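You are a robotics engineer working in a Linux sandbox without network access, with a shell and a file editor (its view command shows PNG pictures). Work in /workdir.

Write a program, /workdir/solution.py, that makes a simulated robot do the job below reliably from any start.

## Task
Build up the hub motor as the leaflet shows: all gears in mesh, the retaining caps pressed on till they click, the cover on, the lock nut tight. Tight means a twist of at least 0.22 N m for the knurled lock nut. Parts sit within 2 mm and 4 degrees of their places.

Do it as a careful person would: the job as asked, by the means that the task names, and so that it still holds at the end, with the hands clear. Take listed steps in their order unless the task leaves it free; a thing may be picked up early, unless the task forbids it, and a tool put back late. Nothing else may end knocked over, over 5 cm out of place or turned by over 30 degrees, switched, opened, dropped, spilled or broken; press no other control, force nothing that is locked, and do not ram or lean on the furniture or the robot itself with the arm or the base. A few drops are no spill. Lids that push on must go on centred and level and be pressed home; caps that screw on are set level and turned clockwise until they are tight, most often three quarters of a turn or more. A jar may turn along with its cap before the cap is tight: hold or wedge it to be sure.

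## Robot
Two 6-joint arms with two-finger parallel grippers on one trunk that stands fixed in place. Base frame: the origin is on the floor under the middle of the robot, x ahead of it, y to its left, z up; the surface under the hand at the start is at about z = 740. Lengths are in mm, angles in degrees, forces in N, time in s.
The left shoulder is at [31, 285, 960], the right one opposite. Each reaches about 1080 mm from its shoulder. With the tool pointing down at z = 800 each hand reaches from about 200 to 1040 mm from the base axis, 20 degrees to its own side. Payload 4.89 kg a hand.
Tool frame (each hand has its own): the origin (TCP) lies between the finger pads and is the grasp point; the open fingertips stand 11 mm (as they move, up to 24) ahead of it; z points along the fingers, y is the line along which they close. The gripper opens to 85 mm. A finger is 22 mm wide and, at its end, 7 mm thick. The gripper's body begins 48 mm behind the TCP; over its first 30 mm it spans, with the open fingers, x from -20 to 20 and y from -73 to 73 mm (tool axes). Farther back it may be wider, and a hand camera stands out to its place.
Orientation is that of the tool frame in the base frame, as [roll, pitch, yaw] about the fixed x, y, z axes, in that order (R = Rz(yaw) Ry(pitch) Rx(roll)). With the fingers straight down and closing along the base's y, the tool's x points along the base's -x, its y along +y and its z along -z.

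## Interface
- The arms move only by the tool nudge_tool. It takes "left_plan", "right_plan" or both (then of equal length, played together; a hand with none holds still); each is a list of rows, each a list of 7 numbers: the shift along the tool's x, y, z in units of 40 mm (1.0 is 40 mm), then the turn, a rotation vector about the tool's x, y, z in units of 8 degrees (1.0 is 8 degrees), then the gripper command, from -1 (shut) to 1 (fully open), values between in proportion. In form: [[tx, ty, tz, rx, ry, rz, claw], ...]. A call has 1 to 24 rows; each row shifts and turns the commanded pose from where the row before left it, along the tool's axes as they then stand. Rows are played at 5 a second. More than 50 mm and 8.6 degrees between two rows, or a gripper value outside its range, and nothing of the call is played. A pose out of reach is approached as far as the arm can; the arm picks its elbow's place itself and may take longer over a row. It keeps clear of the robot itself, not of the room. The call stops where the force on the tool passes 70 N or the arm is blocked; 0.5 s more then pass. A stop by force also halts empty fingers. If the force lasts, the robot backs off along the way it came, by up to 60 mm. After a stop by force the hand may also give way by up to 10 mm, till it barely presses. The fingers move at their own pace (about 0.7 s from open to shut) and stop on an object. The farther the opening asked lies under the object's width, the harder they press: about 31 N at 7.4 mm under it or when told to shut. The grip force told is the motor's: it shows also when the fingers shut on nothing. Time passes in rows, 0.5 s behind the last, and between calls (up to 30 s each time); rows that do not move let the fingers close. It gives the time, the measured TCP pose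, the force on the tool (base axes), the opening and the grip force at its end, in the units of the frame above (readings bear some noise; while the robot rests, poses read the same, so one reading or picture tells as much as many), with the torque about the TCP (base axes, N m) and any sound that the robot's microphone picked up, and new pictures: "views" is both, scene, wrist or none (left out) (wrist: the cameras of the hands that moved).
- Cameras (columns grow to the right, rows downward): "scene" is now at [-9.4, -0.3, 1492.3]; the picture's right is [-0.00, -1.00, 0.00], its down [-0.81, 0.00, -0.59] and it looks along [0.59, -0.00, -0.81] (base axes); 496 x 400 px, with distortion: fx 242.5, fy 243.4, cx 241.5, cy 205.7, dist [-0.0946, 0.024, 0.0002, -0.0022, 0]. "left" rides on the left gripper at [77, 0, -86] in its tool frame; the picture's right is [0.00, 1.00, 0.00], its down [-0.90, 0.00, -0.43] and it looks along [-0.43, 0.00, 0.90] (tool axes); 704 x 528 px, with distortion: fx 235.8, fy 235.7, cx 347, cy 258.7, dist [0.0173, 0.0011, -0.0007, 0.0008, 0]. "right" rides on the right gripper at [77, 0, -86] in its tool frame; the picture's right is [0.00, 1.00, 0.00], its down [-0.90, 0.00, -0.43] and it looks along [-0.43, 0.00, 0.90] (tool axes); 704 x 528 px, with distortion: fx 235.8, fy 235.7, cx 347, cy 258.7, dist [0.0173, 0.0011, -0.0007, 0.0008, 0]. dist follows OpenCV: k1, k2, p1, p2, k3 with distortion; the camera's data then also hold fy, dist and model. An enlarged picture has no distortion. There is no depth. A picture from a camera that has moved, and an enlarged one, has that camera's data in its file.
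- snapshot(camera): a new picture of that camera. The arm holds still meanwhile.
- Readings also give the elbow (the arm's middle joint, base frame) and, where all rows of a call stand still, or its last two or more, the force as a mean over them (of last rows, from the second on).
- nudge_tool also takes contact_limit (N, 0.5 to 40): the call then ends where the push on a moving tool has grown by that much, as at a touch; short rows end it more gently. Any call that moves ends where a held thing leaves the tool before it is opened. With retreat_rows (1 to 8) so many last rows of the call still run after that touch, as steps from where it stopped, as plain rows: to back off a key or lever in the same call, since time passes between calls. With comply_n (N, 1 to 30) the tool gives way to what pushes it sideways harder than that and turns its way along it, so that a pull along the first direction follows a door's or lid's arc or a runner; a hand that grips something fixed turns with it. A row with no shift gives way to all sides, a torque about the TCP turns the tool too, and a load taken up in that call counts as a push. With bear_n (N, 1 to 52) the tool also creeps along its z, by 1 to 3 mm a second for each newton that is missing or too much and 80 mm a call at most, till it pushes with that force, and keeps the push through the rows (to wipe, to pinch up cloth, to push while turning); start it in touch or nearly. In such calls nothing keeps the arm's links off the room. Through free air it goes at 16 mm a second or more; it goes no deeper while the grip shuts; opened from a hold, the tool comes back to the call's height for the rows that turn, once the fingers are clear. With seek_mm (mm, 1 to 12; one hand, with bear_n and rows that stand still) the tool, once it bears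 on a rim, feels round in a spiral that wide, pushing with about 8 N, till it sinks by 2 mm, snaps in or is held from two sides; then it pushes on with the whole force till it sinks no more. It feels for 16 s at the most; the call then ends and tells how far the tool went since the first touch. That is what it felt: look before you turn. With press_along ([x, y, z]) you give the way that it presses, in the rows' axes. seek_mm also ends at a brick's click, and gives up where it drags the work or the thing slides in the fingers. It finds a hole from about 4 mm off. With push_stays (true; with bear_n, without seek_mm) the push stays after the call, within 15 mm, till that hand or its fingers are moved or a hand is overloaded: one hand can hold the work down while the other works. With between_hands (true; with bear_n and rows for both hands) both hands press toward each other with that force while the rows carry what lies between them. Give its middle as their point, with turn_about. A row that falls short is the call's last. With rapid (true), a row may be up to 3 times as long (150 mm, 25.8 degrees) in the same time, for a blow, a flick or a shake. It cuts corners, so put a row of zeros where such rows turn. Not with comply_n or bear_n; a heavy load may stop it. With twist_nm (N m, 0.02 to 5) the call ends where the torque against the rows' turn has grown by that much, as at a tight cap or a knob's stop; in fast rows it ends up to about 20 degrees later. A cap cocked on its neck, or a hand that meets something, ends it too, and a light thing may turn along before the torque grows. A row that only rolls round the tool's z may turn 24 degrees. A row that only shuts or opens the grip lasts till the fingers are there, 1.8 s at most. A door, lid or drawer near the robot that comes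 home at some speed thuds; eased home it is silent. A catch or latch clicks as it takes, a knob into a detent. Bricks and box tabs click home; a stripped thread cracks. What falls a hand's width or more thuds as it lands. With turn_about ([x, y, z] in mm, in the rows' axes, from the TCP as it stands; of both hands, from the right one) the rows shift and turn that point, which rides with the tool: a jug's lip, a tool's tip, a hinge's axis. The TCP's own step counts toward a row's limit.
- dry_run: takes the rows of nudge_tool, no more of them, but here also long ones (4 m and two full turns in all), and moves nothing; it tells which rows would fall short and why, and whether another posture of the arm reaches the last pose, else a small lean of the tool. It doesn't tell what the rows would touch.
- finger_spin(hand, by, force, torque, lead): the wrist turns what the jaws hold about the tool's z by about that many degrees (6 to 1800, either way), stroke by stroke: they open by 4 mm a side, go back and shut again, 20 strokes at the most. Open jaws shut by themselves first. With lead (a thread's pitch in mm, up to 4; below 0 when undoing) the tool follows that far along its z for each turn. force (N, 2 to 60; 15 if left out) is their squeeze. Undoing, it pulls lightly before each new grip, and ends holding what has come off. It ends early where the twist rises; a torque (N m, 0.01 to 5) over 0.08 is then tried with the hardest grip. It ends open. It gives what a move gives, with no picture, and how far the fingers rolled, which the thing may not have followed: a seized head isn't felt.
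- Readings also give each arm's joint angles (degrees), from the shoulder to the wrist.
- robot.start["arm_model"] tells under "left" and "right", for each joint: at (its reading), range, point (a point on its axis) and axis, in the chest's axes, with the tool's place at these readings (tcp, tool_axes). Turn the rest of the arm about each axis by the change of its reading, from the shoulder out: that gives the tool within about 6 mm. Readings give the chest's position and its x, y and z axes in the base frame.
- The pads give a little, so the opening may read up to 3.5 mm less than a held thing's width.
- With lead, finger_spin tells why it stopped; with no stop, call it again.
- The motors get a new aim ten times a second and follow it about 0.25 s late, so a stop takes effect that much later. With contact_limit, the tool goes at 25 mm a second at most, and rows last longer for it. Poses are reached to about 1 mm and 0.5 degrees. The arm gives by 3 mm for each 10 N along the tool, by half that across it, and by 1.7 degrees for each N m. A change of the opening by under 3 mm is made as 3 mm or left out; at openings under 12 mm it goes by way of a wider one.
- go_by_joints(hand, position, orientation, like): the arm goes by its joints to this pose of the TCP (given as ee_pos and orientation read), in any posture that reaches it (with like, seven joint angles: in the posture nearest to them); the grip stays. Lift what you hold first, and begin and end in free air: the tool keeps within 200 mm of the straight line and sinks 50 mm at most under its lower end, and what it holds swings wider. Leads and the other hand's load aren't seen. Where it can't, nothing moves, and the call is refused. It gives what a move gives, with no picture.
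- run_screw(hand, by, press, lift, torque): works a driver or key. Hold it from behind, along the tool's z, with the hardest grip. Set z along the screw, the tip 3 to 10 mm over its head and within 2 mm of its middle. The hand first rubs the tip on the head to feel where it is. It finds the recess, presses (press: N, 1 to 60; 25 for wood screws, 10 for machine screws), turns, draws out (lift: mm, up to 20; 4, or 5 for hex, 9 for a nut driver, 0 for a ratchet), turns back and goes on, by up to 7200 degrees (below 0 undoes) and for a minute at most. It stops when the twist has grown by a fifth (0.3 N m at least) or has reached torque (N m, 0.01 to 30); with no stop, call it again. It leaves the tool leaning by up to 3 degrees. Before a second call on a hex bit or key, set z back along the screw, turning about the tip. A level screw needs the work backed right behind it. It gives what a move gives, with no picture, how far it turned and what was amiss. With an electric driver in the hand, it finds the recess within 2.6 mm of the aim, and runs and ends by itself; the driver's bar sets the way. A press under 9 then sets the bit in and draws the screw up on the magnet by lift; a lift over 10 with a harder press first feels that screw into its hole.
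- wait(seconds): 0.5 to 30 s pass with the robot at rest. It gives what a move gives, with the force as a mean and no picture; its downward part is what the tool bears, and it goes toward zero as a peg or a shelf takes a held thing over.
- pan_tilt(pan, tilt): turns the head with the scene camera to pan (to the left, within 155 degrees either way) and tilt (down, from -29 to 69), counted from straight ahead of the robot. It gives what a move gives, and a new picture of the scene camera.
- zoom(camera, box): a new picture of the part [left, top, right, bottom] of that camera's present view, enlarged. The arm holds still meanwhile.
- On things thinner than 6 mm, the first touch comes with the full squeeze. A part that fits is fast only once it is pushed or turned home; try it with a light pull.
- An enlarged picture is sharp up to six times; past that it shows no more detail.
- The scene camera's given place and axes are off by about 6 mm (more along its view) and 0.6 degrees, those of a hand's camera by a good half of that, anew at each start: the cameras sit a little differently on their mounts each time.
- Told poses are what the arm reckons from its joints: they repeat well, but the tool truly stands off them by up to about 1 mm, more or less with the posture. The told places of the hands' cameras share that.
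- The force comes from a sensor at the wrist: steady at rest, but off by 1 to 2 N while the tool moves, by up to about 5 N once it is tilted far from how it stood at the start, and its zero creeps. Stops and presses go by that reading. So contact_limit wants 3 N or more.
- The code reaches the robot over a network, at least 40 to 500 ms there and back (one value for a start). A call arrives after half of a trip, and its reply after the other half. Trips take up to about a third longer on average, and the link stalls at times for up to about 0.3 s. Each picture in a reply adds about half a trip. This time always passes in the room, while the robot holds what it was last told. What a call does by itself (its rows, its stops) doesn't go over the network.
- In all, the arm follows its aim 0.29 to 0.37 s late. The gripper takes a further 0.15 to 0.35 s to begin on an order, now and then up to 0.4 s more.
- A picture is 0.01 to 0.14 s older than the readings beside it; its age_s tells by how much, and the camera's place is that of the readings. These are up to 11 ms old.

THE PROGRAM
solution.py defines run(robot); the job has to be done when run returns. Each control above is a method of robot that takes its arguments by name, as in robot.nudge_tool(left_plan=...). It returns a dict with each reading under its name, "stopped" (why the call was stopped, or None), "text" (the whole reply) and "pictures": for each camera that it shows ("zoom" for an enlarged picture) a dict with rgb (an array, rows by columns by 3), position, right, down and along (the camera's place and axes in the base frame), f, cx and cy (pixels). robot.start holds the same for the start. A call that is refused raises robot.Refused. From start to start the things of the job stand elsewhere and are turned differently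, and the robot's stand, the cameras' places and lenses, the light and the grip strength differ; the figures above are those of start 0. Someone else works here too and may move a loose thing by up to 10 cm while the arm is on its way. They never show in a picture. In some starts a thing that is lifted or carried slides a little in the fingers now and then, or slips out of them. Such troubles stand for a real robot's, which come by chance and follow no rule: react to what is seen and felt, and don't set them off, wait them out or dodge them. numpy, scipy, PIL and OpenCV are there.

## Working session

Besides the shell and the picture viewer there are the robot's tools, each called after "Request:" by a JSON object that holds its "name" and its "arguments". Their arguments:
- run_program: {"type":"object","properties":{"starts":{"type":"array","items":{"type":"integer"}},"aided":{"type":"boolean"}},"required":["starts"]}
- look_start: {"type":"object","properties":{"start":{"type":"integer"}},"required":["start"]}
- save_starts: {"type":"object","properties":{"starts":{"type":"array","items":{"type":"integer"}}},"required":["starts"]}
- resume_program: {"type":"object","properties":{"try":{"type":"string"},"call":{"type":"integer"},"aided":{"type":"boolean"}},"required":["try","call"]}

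Start 0 reads:
time_s: 0.0
left_ee_pos: [529.6, 183.3, 1112.5]
left_orientation: [180.0, 0.0, 180.0]
left_ft_force: [0.0, 0.0, 0.0]
left_wrist_torque: [0.0, 0.0, 0.0]
left_opening: 85.3
left_grasp_force: 0.1
left_joint angles: [12.0, 2.4, 0.0, 91.9, 94.3, 90.0, 12.0]
left_elbow: [75.9, 408.9, 1384.8]
right_ee_pos: [611.3, -385.0, 1054.0]
right_orientation: [-179.9, 0.0, -179.9]
right_ft_force: [0.0, 0.0, 0.0]
right_wrist_torque: [0.0, 0.0, 0.0]
right_opening: 85.3
right_grasp_force: 0.1
right_joint angles: [-10.4, 7.2, 0.0, 95.4, 102.7, 90.1, -10.4]
right_elbow: [114.1, -423.1, 1382.0]
chest position: [-0.2, -0.1, 960.0]
chest axes: [[1.0, 0.0004, 0.0], [-0.0004, 1.0, 0.0], [0.0, 0.0, 1.0]]
head pan, tilt: [-0.2, 53.9]
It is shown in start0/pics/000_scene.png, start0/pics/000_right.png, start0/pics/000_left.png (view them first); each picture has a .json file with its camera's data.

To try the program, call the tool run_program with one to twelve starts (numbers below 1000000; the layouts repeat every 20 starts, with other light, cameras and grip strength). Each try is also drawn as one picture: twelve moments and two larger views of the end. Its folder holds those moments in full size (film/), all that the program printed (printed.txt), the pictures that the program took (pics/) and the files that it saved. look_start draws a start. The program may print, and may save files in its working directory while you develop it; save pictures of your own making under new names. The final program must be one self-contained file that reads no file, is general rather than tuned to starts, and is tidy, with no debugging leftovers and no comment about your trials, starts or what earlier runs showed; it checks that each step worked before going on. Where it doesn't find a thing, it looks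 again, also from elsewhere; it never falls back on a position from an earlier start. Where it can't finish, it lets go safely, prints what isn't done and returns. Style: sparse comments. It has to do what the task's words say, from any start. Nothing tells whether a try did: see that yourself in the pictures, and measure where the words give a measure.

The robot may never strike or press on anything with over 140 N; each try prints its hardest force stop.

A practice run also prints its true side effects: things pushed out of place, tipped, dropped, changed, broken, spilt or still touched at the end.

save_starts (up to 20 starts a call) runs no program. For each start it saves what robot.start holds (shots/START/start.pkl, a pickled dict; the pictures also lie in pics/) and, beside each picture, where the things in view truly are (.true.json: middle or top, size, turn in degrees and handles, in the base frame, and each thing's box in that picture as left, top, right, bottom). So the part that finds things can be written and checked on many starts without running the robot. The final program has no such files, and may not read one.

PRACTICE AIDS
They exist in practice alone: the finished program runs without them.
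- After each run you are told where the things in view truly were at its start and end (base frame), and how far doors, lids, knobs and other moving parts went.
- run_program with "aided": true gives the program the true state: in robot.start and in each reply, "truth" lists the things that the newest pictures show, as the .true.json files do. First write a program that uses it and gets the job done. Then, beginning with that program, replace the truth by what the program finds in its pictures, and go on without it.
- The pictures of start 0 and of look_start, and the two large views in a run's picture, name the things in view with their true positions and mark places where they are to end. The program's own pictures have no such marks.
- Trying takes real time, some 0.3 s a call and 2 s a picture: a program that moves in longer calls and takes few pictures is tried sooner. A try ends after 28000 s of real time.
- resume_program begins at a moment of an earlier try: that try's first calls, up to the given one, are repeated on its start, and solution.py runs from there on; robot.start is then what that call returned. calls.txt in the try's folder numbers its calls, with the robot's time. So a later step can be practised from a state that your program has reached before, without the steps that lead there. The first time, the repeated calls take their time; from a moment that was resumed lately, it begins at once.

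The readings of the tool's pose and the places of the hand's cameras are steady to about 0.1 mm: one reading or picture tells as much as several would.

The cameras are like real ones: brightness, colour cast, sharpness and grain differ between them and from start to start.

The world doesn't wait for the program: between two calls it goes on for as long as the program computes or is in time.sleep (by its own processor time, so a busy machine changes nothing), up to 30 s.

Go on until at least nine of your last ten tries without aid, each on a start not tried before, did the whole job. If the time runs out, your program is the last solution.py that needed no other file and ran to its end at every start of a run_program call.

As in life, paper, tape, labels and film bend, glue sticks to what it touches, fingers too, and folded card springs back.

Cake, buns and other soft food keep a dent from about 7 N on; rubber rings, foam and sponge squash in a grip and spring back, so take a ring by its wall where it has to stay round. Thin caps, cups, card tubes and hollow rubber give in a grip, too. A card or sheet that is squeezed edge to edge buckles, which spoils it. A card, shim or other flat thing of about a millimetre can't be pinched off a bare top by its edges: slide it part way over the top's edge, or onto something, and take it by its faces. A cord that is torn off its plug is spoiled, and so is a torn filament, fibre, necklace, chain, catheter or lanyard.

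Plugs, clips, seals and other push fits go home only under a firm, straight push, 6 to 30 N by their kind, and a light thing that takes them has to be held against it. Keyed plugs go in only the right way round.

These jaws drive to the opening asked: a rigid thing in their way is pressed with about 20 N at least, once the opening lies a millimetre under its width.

```bash
cd /workdir; ls -laR . | head -50; cat start0/pics/*.json; nproc; free -g
```

```text
.:
total 16
drwxr-xr-x  4 agent agent 4096 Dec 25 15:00 .
drwxr-xr-x 22 root  root  4096 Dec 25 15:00 ..
drwxr-xr-x  2 agent agent 4096 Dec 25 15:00 pics
drwxr-xr-x  3 agent agent 4096 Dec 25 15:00 start0

./pics:
total 8
drwxr-xr-x 2 agent agent 4096 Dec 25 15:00 .
drwxr-xr-x 4 agent agent 4096 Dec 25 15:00 ..

./start0:
total 12
drwxr-xr-x 3 agent agent 4096 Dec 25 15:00 .
drwxr-xr-x 4 agent agent 4096 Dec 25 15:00 ..
drwxr-xr-x 2 agent agent 4096 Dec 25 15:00 pics

./start0/pics:
total 1364
drwxr-xr-x 2 agent agent   4096 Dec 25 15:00 .
drwxr-xr-x 3 agent agent   4096 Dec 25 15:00 ..
-rw-r--r-- 1 agent agent    272 Jan  1  1970 000_left.json
-rw-r--r-- 1 agent agent 515043 Jan  1  1970 000_left.png
-rw-r--r-- 1 agent agent    274 Jan  1  1970 000_right.json
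-rw-r--r-- 1 agent agent 539831 Jan  1  1970 000_right.png
-rw-r--r-- 1 agent agent    269 Jan  1  1970 000_scene.json
-rw-r--r-- 1 agent agent 315459 Jan  1  1970 000_scene.png
{"position": [452.8, 182.7, 1199.3], "right": [-0.0003, 1.0, 0.0009], "down": [0.9026, -0.0001, 0.4306], "along": [0.4306, 0.0009, -0.9026], "f": 235.8, "cx": 347.0, "cy": 258.7, "fy": 235.7, "dist": [0.0173, 0.0011, -0.0007, 0.0008, 0], "model": "radial", "age_s": 0.026}{"position": [535.5, -385.1, 1140.5], "right": [-0.0011, 1.0, -0.0012], "down": [0.9025, 0.0015, 0.4309], "along": [0.4308, -0.0006, -0.9025], "f": 235.8, "cx": 347.0, "cy": 258.7, "fy": 235.7, "dist": [0.0173, 0.0011, -0.0007, 0.0008, 0], "model": "radial", "age_s": 0.016}{"position": [-9.4, -0.3, 1492.3], "right": [-0.0034, -1.0, 0.0], "down": [-0.8081, 0.0028, -0.5891], "along": [0.5891, -0.002, -0.8081], "f": 242.5, "cx": 241.5, "cy": 205.7, "fy": 243.4, "dist": [-0.0946, 0.024, 0.0002, -0.0022, 0], "model": "radial", "age_s": 0.037}2
               total        used        free      shared  buff/cache   available
Mem:               3           0           3           0           0           3
Swap:              0           0           0
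```

View /workdir/start0/pics/000_scene.png

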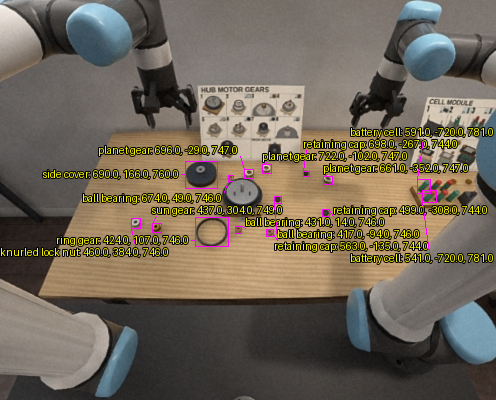

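View /workdir/start0/pics/000_right.png

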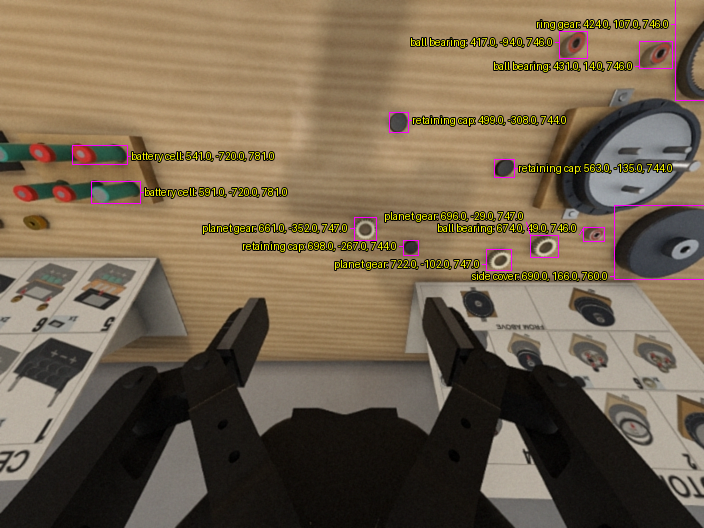

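View /workdir/start0/pics/000_left.png

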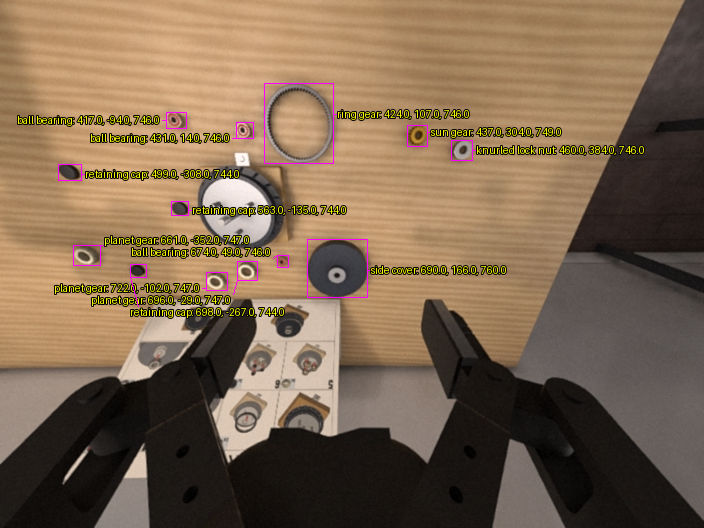

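Request:
{"name": "save_starts", "arguments": {"starts": [0,1,2,3,4,5,6,7,8,9,10,11,12,13,14,15,16,17,18,19]}}

```text
shots/0: start.pkl, pics/000_scene.true.json, pics/000_right.true.json, pics/000_left.true.json
shots/1: start.pkl, pics/000_scene.true.json, pics/000_right.true.json, pics/000_left.true.json
shots/2: start.pkl, pics/000_scene.true.json, pics/000_right.true.json, pics/000_left.true.json
shots/3: start.pkl, pics/000_scene.true.json, pics/000_right.true.json, pics/000_left.true.json
shots/4: start.pkl, pics/000_scene.true.json, pics/000_right.true.json, pics/000_left.true.json
shots/5: start.pkl, pics/000_scene.true.json, pics/000_right.true.json, pics/000_left.true.json
shots/6: start.pkl, pics/000_scene.true.json, pics/000_right.true.json, pics/000_left.true.json
shots/7: start.pkl, pics/000_scene.true.json, pics/000_right.true.json, pics/000_left.true.json
shots/8: start.pkl, pics/000_scene.true.json, pics/000_right.true.json, pics/000_left.true.json
shots/9: start.pkl, pics/000_scene.true.json, pics/000_right.true.json, pics/000_left.true.json
shots/10: start.pkl, pics/000_scene.true.json, pics/000_right.true.json, pics/000_left.true.json
shots/11: start.pkl, pics/000_scene.true.json, pics/000_right.true.json, pics/000_left.true.json
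shots/12: start.pkl, pics/000_scene.true.json, pics/000_right.true.json, pics/000_left.true.json
shots/13: start.pkl, pics/000_scene.true.json, pics/000_right.true.json, pics/000_left.true.json
shots/14: start.pkl, pics/000_scene.true.json, pics/000_right.true.json, pics/000_left.true.json
shots/15: start.pkl, pics/000_scene.true.json, pics/000_right.true.json, pics/000_left.true.json
shots/16: start.pkl, pics/000_scene.true.json, pics/000_right.true.json, pics/000_left.true.json
shots/17: start.pkl, pics/000_scene.true.json, pics/000_right.true.json, pics/000_left.true.json
shots/18: start.pkl, pics/000_scene.true.json, pics/000_right.true.json, pics/000_left.true.json
shots/19: start.pkl, pics/000_scene.true.json, pics/000_right.true.json, pics/000_left.true.json
```

```bash
cd /workdir; cat > solution.py <<'EOF'
import numpy as np
def run(robot):
    print({k:v for k,v in robot.start.items() if k not in ('pictures',)})
    r=robot.zoom(camera='scene', box=[195,80,310,170])
    print(r['text'])
    print({k:(v if k!='rgb' else v.shape) for k,v in r['pictures']['zoom'].items()})
    r=robot.zoom(camera='scene', box=[195,85,255,130])
    r=robot.zoom(camera='scene', box=[250,85,310,130])
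    r=robot.zoom(camera='scene', box=[195,120,255,165])
    r=robot.zoom(camera='scene', box=[250,120,310,165])
    r=robot.zoom(camera='left', box=[180,140,310,260])
EOF
```

```text
(no output)
```

Request:
{"name": "run_program", "arguments": {"starts": [0], "aided": true}}

```text
start 0: the program ran to its end; ended at 2 s after 6 calls; force stops 0; side effects: none; picture: runs/002_start0/film.png
truly, at the start (base frame, mm): ring gear middle [424.0, 107.0, 746.0], turned -1.0 degrees; sun gear middle [437.0, 304.0, 749.0], turned 56.0 degrees; ball bearing middle [674.0, 49.0, 746.0], turned 106.0 degrees; planet gear middle [661.0, -352.0, 747.0], turned -86.0 degrees; ball bearing middle [431.0, 14.0, 746.0], turned -29.0 degrees; planet gear middle [722.0, -102.0, 747.0], turned -79.0 degrees; ball bearing middle [417.0, -94.0, 746.0], turned 53.0 degrees; planet gear middle [696.0, -29.0, 747.0], turned 156.0 degrees; side cover middle [690.0, 166.0, 760.0], turned -89.0 degrees; retaining cap middle [499.0, -308.0, 744.0], turned 130.0 degrees; retaining cap middle [563.0, -135.0, 744.0], turned -41.0 degrees; retaining cap middle [698.0, -267.0, 744.0], turned -16.0 degrees; knurled lock nut middle [460.0, 384.0, 746.0], turned 40.0 degrees; battery cell middle [591.0, -720.0, 781.0], turned -90.0 degrees; battery cell middle [541.0, -720.0, 781.0], turned -90.0 degrees
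truly, at the end (base frame, mm): ring gear middle [424.0, 107.0, 746.0], turned -1.0 degrees; sun gear middle [437.0, 304.0, 749.0], turned 56.0 degrees; ball bearing middle [674.0, 49.0, 746.0], turned 106.0 degrees; planet gear middle [661.0, -352.0, 747.0], turned -86.0 degrees; ball bearing middle [431.0, 14.0, 746.0], turned -29.0 degrees; planet gear middle [722.0, -102.0, 747.0], turned -79.0 degrees; ball bearing middle [417.0, -94.0, 746.0], turned 53.0 degrees; planet gear middle [696.0, -29.0, 747.0], turned 156.0 degrees; side cover middle [690.0, 166.0, 760.0], turned -89.0 degrees; retaining cap middle [499.0, -308.0, 744.0], turned 130.0 degrees; retaining cap middle [563.0, -135.0, 744.0], turned -41.0 degrees; retaining cap middle [698.0, -267.0, 744.0], turned -16.0 degrees; knurled lock nut middle [460.0, 384.0, 746.0], turned 40.0 degrees; battery cell middle [591.0, -720.0, 781.0], turned -90.0 degrees; battery cell middle [541.0, -720.0, 781.0], turned -90.0 degrees
, 'tilt': 0, 'foot_top_z': [740.0, 749.0]}, {'name': 'retaining cap', 'centre': [563.0, -135.0, 744.0], 'size': [26.0, 26.0, 9.0], 'yaw': -41.0, 'tilt': 0, 'foot_top_z': [740.0, 749.0]}, {'name': 'retaining cap', 'centre': [698.0, -267.0, 744.0], 'size': [26.0, 26.0, 9.0], 'yaw': -16.0, 'tilt': 0, 'foot_top_z': [740.0, 749.0]}, {'name': 'knurled lock nut', 'centre': [460.0, 384.0, 746.0], 'size': [30.0, 30.0, 12.0], 'yaw': 40.0, 'tilt': 0, 'foot_top_z': [740.0, 752.0]}, {'name': 'battery cell', 'centre': [591.0, -720.0, 781.0], 'size': [21.0, 21.0, 70.0], 'yaw': -90.0, 'tilt': 180, 'foot_top_z': [746.0, 816.0]}, {'name': 'battery cell', 'centre': [541.0, -720.0, 781.0], 'size': [21.0, 21.0, 70.0], 'yaw': -90.0, 'tilt': 0, 'foot_top_z': [746.0, 816.0]}], 'arm_model': {'left': {'at': [12.02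, 2.43, 0.0, 91.93, 94.34, 89.99, 12.02], 'range': [[-170.0, 170.0], [-95.0, 112.0], [0.0, 0.0], [2.0, 164.0], [-66.0, 273.0], [-170.0, 170.0], [-175.0, 175.0]], 'point': [[60.0, 420.0, 0.0], [31.3, 285.0, 0.0], [31.3, 285.0, 0.0], [76.2, 409.4, 424.6], [458.5, 328.0, 394.8], [432.0, 203.8, 394.8], [529.8, 183.0, 294.8]], 'axis': [[0.0, 0.0, -1.0], [0.2082, 0.9781, 0.0], [0.0, 0.0, 0.0], [0.2082, 0.9781, 0.0], [-0.2082, -0.9781, 0.0], [0.9781, -0.2082, -0.0004], [0.0004, 0.0001, 1.0]], 'slides': [False, False, False, False, False, False, False], 'tcp': [529.7, 183.0, 152.7], 'tool_axes': [[-1.0, -0.0001, 0.0004], [-0.0001, 1.0, -0.0001], [-0.0004, -0.0001, -1.0]]}, 'right': {'at': [-10.38, 7.17, 0.0, 95.45, 102.65, 90.12, -10.42], 'range': [[-170.0, 170.0], [-95.0, 112.0], [0.0, 0.0], [2.0, 164.0], [-66.0, 273.0], [-170.0, 170.0], [-175.0, 175.0]], 'point': [[60.0, -420.0, 0.0], [84.9, -284.3, 0.0], [84.9, -284.3, 0.0], [113.4, -422.7, 421.7], [489.7, -491.6, 336.1], [512.6, -366.6, 336.1], [611.0, -384.9, 236.1]], 'axis': [[0.0, 0.0, 1.0], [0.1801, 0.9836, 0.0], [0.0, 0.0, 0.0], [0.1801, 0.9836, 0.0], [-0.1801, -0.9836, 0.0], [-0.9837, 0.1801, -0.0007], [0.0003, -0.0021, -1.0]], 'slides': [False, False, False, False, False, False, False], 'tcp': [611.0, -385.2, 94.1], 'tool_axes': [[-1.0, -0.0008, -0.0003], [-0.0008, 1.0, -0.0021], [0.0003, -0.0021, -1.0]]}}}
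4.18 times; it has an f, cx and cy of its own
{'position': array([-9.4000e+00, -4.0000e-01,  1.4923e+03]), 'right': array([-0.0039, -1.    ,  0.    ]), 'down': array([-0.8081,  0.0031, -0.5891]), 'along': array([ 0.5891, -0.0023, -0.8081]), 'f': 1013.6, 'cx': 198.9, 'cy': 542.4, 'age_s': 0.043, 'rgb': (394, 496, 3)}
```

```bash
cd /workdir; ls -R runs/002_start0 shots/0; cat runs/002_start0/calls.txt; head -c 3000 runs/002_start0/printed.txt; echo; cat shots/0/pics/000_scene.true.json; python3 -c "import sys,cv2,scipy,numpy;print(sys.version,cv2.__version__,scipy.__version__,numpy.__version__)"; pip list 2>/dev/null
```

```text
runs/002_start0:
calls.txt
film
film.png
pics
printed.txt
solution.py

runs/002_start0/film:
00_0s.png
01_0s.png
02_0s.png
03_0s.png
04_0s.png
05_0s.png
06_2s.png
07_2s.png
08_2s.png
09_2s.png
10_2s.png
11_2s.png

runs/002_start0/pics:
000_left.json
000_left.png
000_right.json
000_right.png
000_scene.json
000_scene.png
001_zoom.json
001_zoom.png
002_zoom.json
002_zoom.png
003_zoom.json
003_zoom.png
004_zoom.json
004_zoom.png
005_zoom.json
005_zoom.png
006_zoom.json
006_zoom.png

shots/0:
pics
start.pkl

shots/0/pics:
000_left.json
000_left.png
000_left.true.json
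000_right.json
000_right.png
000_right.true.json
000_scene.json
000_scene.png
000_scene.true.json
1 0.1 s zoom
2 0.5 s zoom
3 0.9 s zoom
4 1.3 s zoom
5 1.7 s zoom
6 2.1 s zoom
{'stopped': None, 'text': 'time_s: 0.0\nleft_ee_pos: [529.6, 183.3, 1112.5]\nleft_orientation: [180.0, 0.0, 180.0]\nleft_ft_force: [0.0, 0.0, 0.0]\nleft_wrist_torque: [0.0, 0.0, 0.0]\nleft_opening: 85.3\nleft_grasp_force: 0.1\nleft_joint angles: [12.0, 2.4, 0.0, 91.9, 94.3, 90.0, 12.0]\nleft_elbow: [75.9, 408.9, 1384.8]\nright_ee_pos: [611.3, -385.0, 1054.0]\nright_orientation: [-179.9, 0.0, -179.9]\nright_ft_force: [0.0, 0.0, 0.0]\nright_wrist_torque: [0.0, 0.0, 0.0]\nright_opening: 85.3\nright_grasp_force: 0.1\nright_joint angles: [-10.4, 7.2, 0.0, 95.4, 102.7, 90.1, -10.4]\nright_elbow: [114.1, -423.1, 1382.0]\nchest position: [-0.2, -0.1, 960.0]\nchest axes: [[1.0, 0.0004, 0.0], [-0.0004, 1.0, 0.0], [0.0, 0.0, 1.0]]\nhead pan, tilt: [-0.2, 53.9]', 'time_s': 0.0, 'left_ee_pos': [529.6, 183.3, 1112.5], 'left_orientation': [180.0, 0.0, 180.0], 'left_ft_force': [0.0, 0.0, 0.0], 'left_wrist_torque': [0.0, 0.0, 0.0], 'left_opening': 85.3, 'left_grasp_force': 0.1, 'left_joint angles': [12.0, 2.4, 0.0, 91.9, 94.3, 90.0, 12.0], 'left_elbow': [75.9, 408.9, 1384.8], 'right_ee_pos': [611.3, -385.0, 1054.0], 'right_orientation': [-179.9, 0.0, -179.9], 'right_ft_force': [0.0, 0.0, 0.0], 'right_wrist_torque': [0.0, 0.0, 0.0], 'right_opening': 85.3, 'right_grasp_force': 0.1, 'right_joint angles': [-10.4, 7.2, 0.0, 95.4, 102.7, 90.1, -10.4], 'right_elbow': [114.1, -423.1, 1382.0], 'chest position': [-0.2, -0.1, 960.0], 'chest axes': [[1.0, 0.0004, 0.0], [-0.0004, 1.0, 0.0], [0.0, 0.0, 1.0]], 'head pan, tilt': [-0.2, 53.9], 'truth': [{'name': 'ring gear', 'centre': [424.0, 107.0, 746.0], 'size': [112.0, 112.0, 12.0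], 'yaw': -1.0, 'tilt': 0, 'foot_top_z': [740.0, 752.0]}, {'name': 'sun gear', 'centre': [437.0, 304.0, 749.0], 'size': [30.0, 29.0, 18.0], 'yaw': 56.0, 'tilt': 0, 'foot_top_z': [740.0, 758.0]}, {'name': 'ball bearing', 'centre': [674.0, 49.0, 746.0], 'size': [22.0, 22.0, 13.0], 'yaw': 106.0, 'tilt': 0, 'foot_top_z': [740.0, 753.0]}, {'name': 'planet gear', 'centre': [661.0, -352.0, 747.0], 'size': [39.0, 39.0, 14.0], 'yaw': -86.0, 'tilt': 0, 'foot_top_z': [740.0, 754.0]}, {'name': 'ball bearing', 'centre': [431.0, 14.0, 746.0], 'size': [22.0, 22.0, 13.0], 'yaw': -29.0, 'tilt': 0, 'foot_top_z': [740.0, 753.0]}, {'name': 'planet gear', 'centre': [722.0, -102.0, 747.0], 'size': [39.0, 39.0, 14.0], 'yaw': -79.0, 'tilt': 0, 'foot_top_z': [740.0, 754.0]}, {'name': 'ball bearing', 'centre': [417.0, -94.0, 746.0], 'size': [22.0, 22.0, 13.0], 'yaw': 53.0, 'tilt': 0, 'foot_top_z': [740.0, 753.0]}, {'name': 'planet gear', 'centre': [696.0, -29.0, 747.0], 'size': [39.0, 39.0, 14.0], 'yaw': 156.0, 'tilt': 0, 'foot_top_z': [740.0, 754.0]}, {'name': 'side cover', 'centre': [690.0, 166.0, 760.0], 'size': [126.0, 126.0, 41.0], 'yaw': -89.0, 'tilt': 0, 'foot_top_z': [740.0, 781.0]}, {'name': 'retaining cap', 'centre': [499.0, -308.0, 744.0], 'size': [26.0, 26.0, 9.0], 'yaw': 130.0, 'tilt': 0, 'foot_top_z': [740.0, 749.0]}, {'name': 'retaining cap', 'centre': [563.0, 
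{"time_s": 0.0, "things": [{"name": "ring gear", "centre": [424.0, 107.0, 746.0], "size": [112.0, 112.0, 12.0], "yaw": -1.0, "tilt": 0, "foot_top_z": [740.0, 752.0], "box": [195, 217, 228, 246]}, {"name": "sun gear", "centre": [437.0, 304.0, 749.0], "size": [30.0, 29.0, 18.0], "yaw": 56.0, "tilt": 0, "foot_top_z": [740.0, 758.0], "box": [152, 223, 161, 232]}, {"name": "ball bearing", "centre": [674.0, 49.0, 746.0], "size": [22.0, 22.0, 13.0], "yaw": 106.0, "tilt": 0, "foot_top_z": [740.0, 753.0], "box": [228, 175, 233, 181]}, {"name": "planet gear", "centre": [661.0, -352.0, 747.0], "size": [39.0, 39.0, 14.0], "yaw": -86.0, "tilt": 0, "foot_top_z": [740.0, 754.0], "box": [323, 176, 332, 184]}, {"name": "ball bearing", "centre": [431.0, 14.0, 746.0], "size": [22.0, 22.0, 13.0], "yaw": -29.0, "tilt": 0, "foot_top_z": [740.0, 753.0], "box": [235, 226, 241, 233]}, {"name": "planet gear", "centre": [722.0, -102.0, 747.0], "size": [39.0, 39.0, 14.0], "yaw": -79.0, "tilt": 0, "foot_top_z": [740.0, 754.0], "box": [262, 164, 271, 173]}, {"name": "ball bearing", "centre": [417.0, -94.0, 746.0], "size": [22.0, 22.0, 13.0], "yaw": 53.0, "tilt": 0, "foot_top_z": [740.0, 753.0], "box": [266, 229, 273, 236]}, {"name": "planet gear", "centre": [696.0, -29.0, 747.0], "size": [39.0, 39.0, 14.0], "yaw": 156.0, "tilt": 0, "foot_top_z": [740.0, 754.0], "box": [244, 169, 253, 178]}, {"name": "side cover", "centre": [690.0, 166.0, 760.0], "size": [126.0, 126.0, 41.0], "yaw": -89.0, "tilt": 0, "foot_top_z": [740.0, 781.0], "box": [185, 161, 217, 188]}, {"name": "retaining cap", "centre": [499.0, -308.0, 744.0], "size": [26.0, 26.0, 9.0], "yaw": 130.0, "tilt": 0, "foot_top_z": [740.0, 749.0], "box": [322, 209, 329, 216]}, {"name": "retaining cap", "centre": [563.0, -135.0, 744.0], "size": [26.0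, 26.0, 9.0], "yaw": -41.0, "tilt": 0, "foot_top_z": [740.0, 749.0], "box": [274, 196, 281, 203]}, {"name": "retaining cap", "centre": [698.0, -267.0, 744.0], "size": [26.0, 26.0, 9.0], "yaw": -16.0, "tilt": 0, "foot_top_z": [740.0, 749.0], "box": [303, 171, 309, 176]}, {"name": "knurled lock nut", "centre": [460.0, 384.0, 746.0], "size": [30.0, 30.0, 12.0], "yaw": 40.0, "tilt": 0, "foot_top_z": [740.0, 752.0], "box": [131, 218, 140, 228]}, {"name": "battery cell", "centre": [591.0, -720.0, 781.0], "size": [21.0, 21.0, 70.0], "yaw": -90.0, "tilt": 180, "foot_top_z": [746.0, 816.0], "box": [417, 179, 430, 193]}, {"name": "battery cell", "centre": [541.0, -720.0, 781.0], "size": [21.0, 21.0, 70.0], "yaw": -90.0, "tilt": 0, "foot_top_z": [746.0, 816.0], "box": [422, 190, 436, 202]}]}3.13.15 (main, Aug  5 2026, 12:25:43) [GCC 15.3.0] 4.12.0 1.16.1 2.3.5
```

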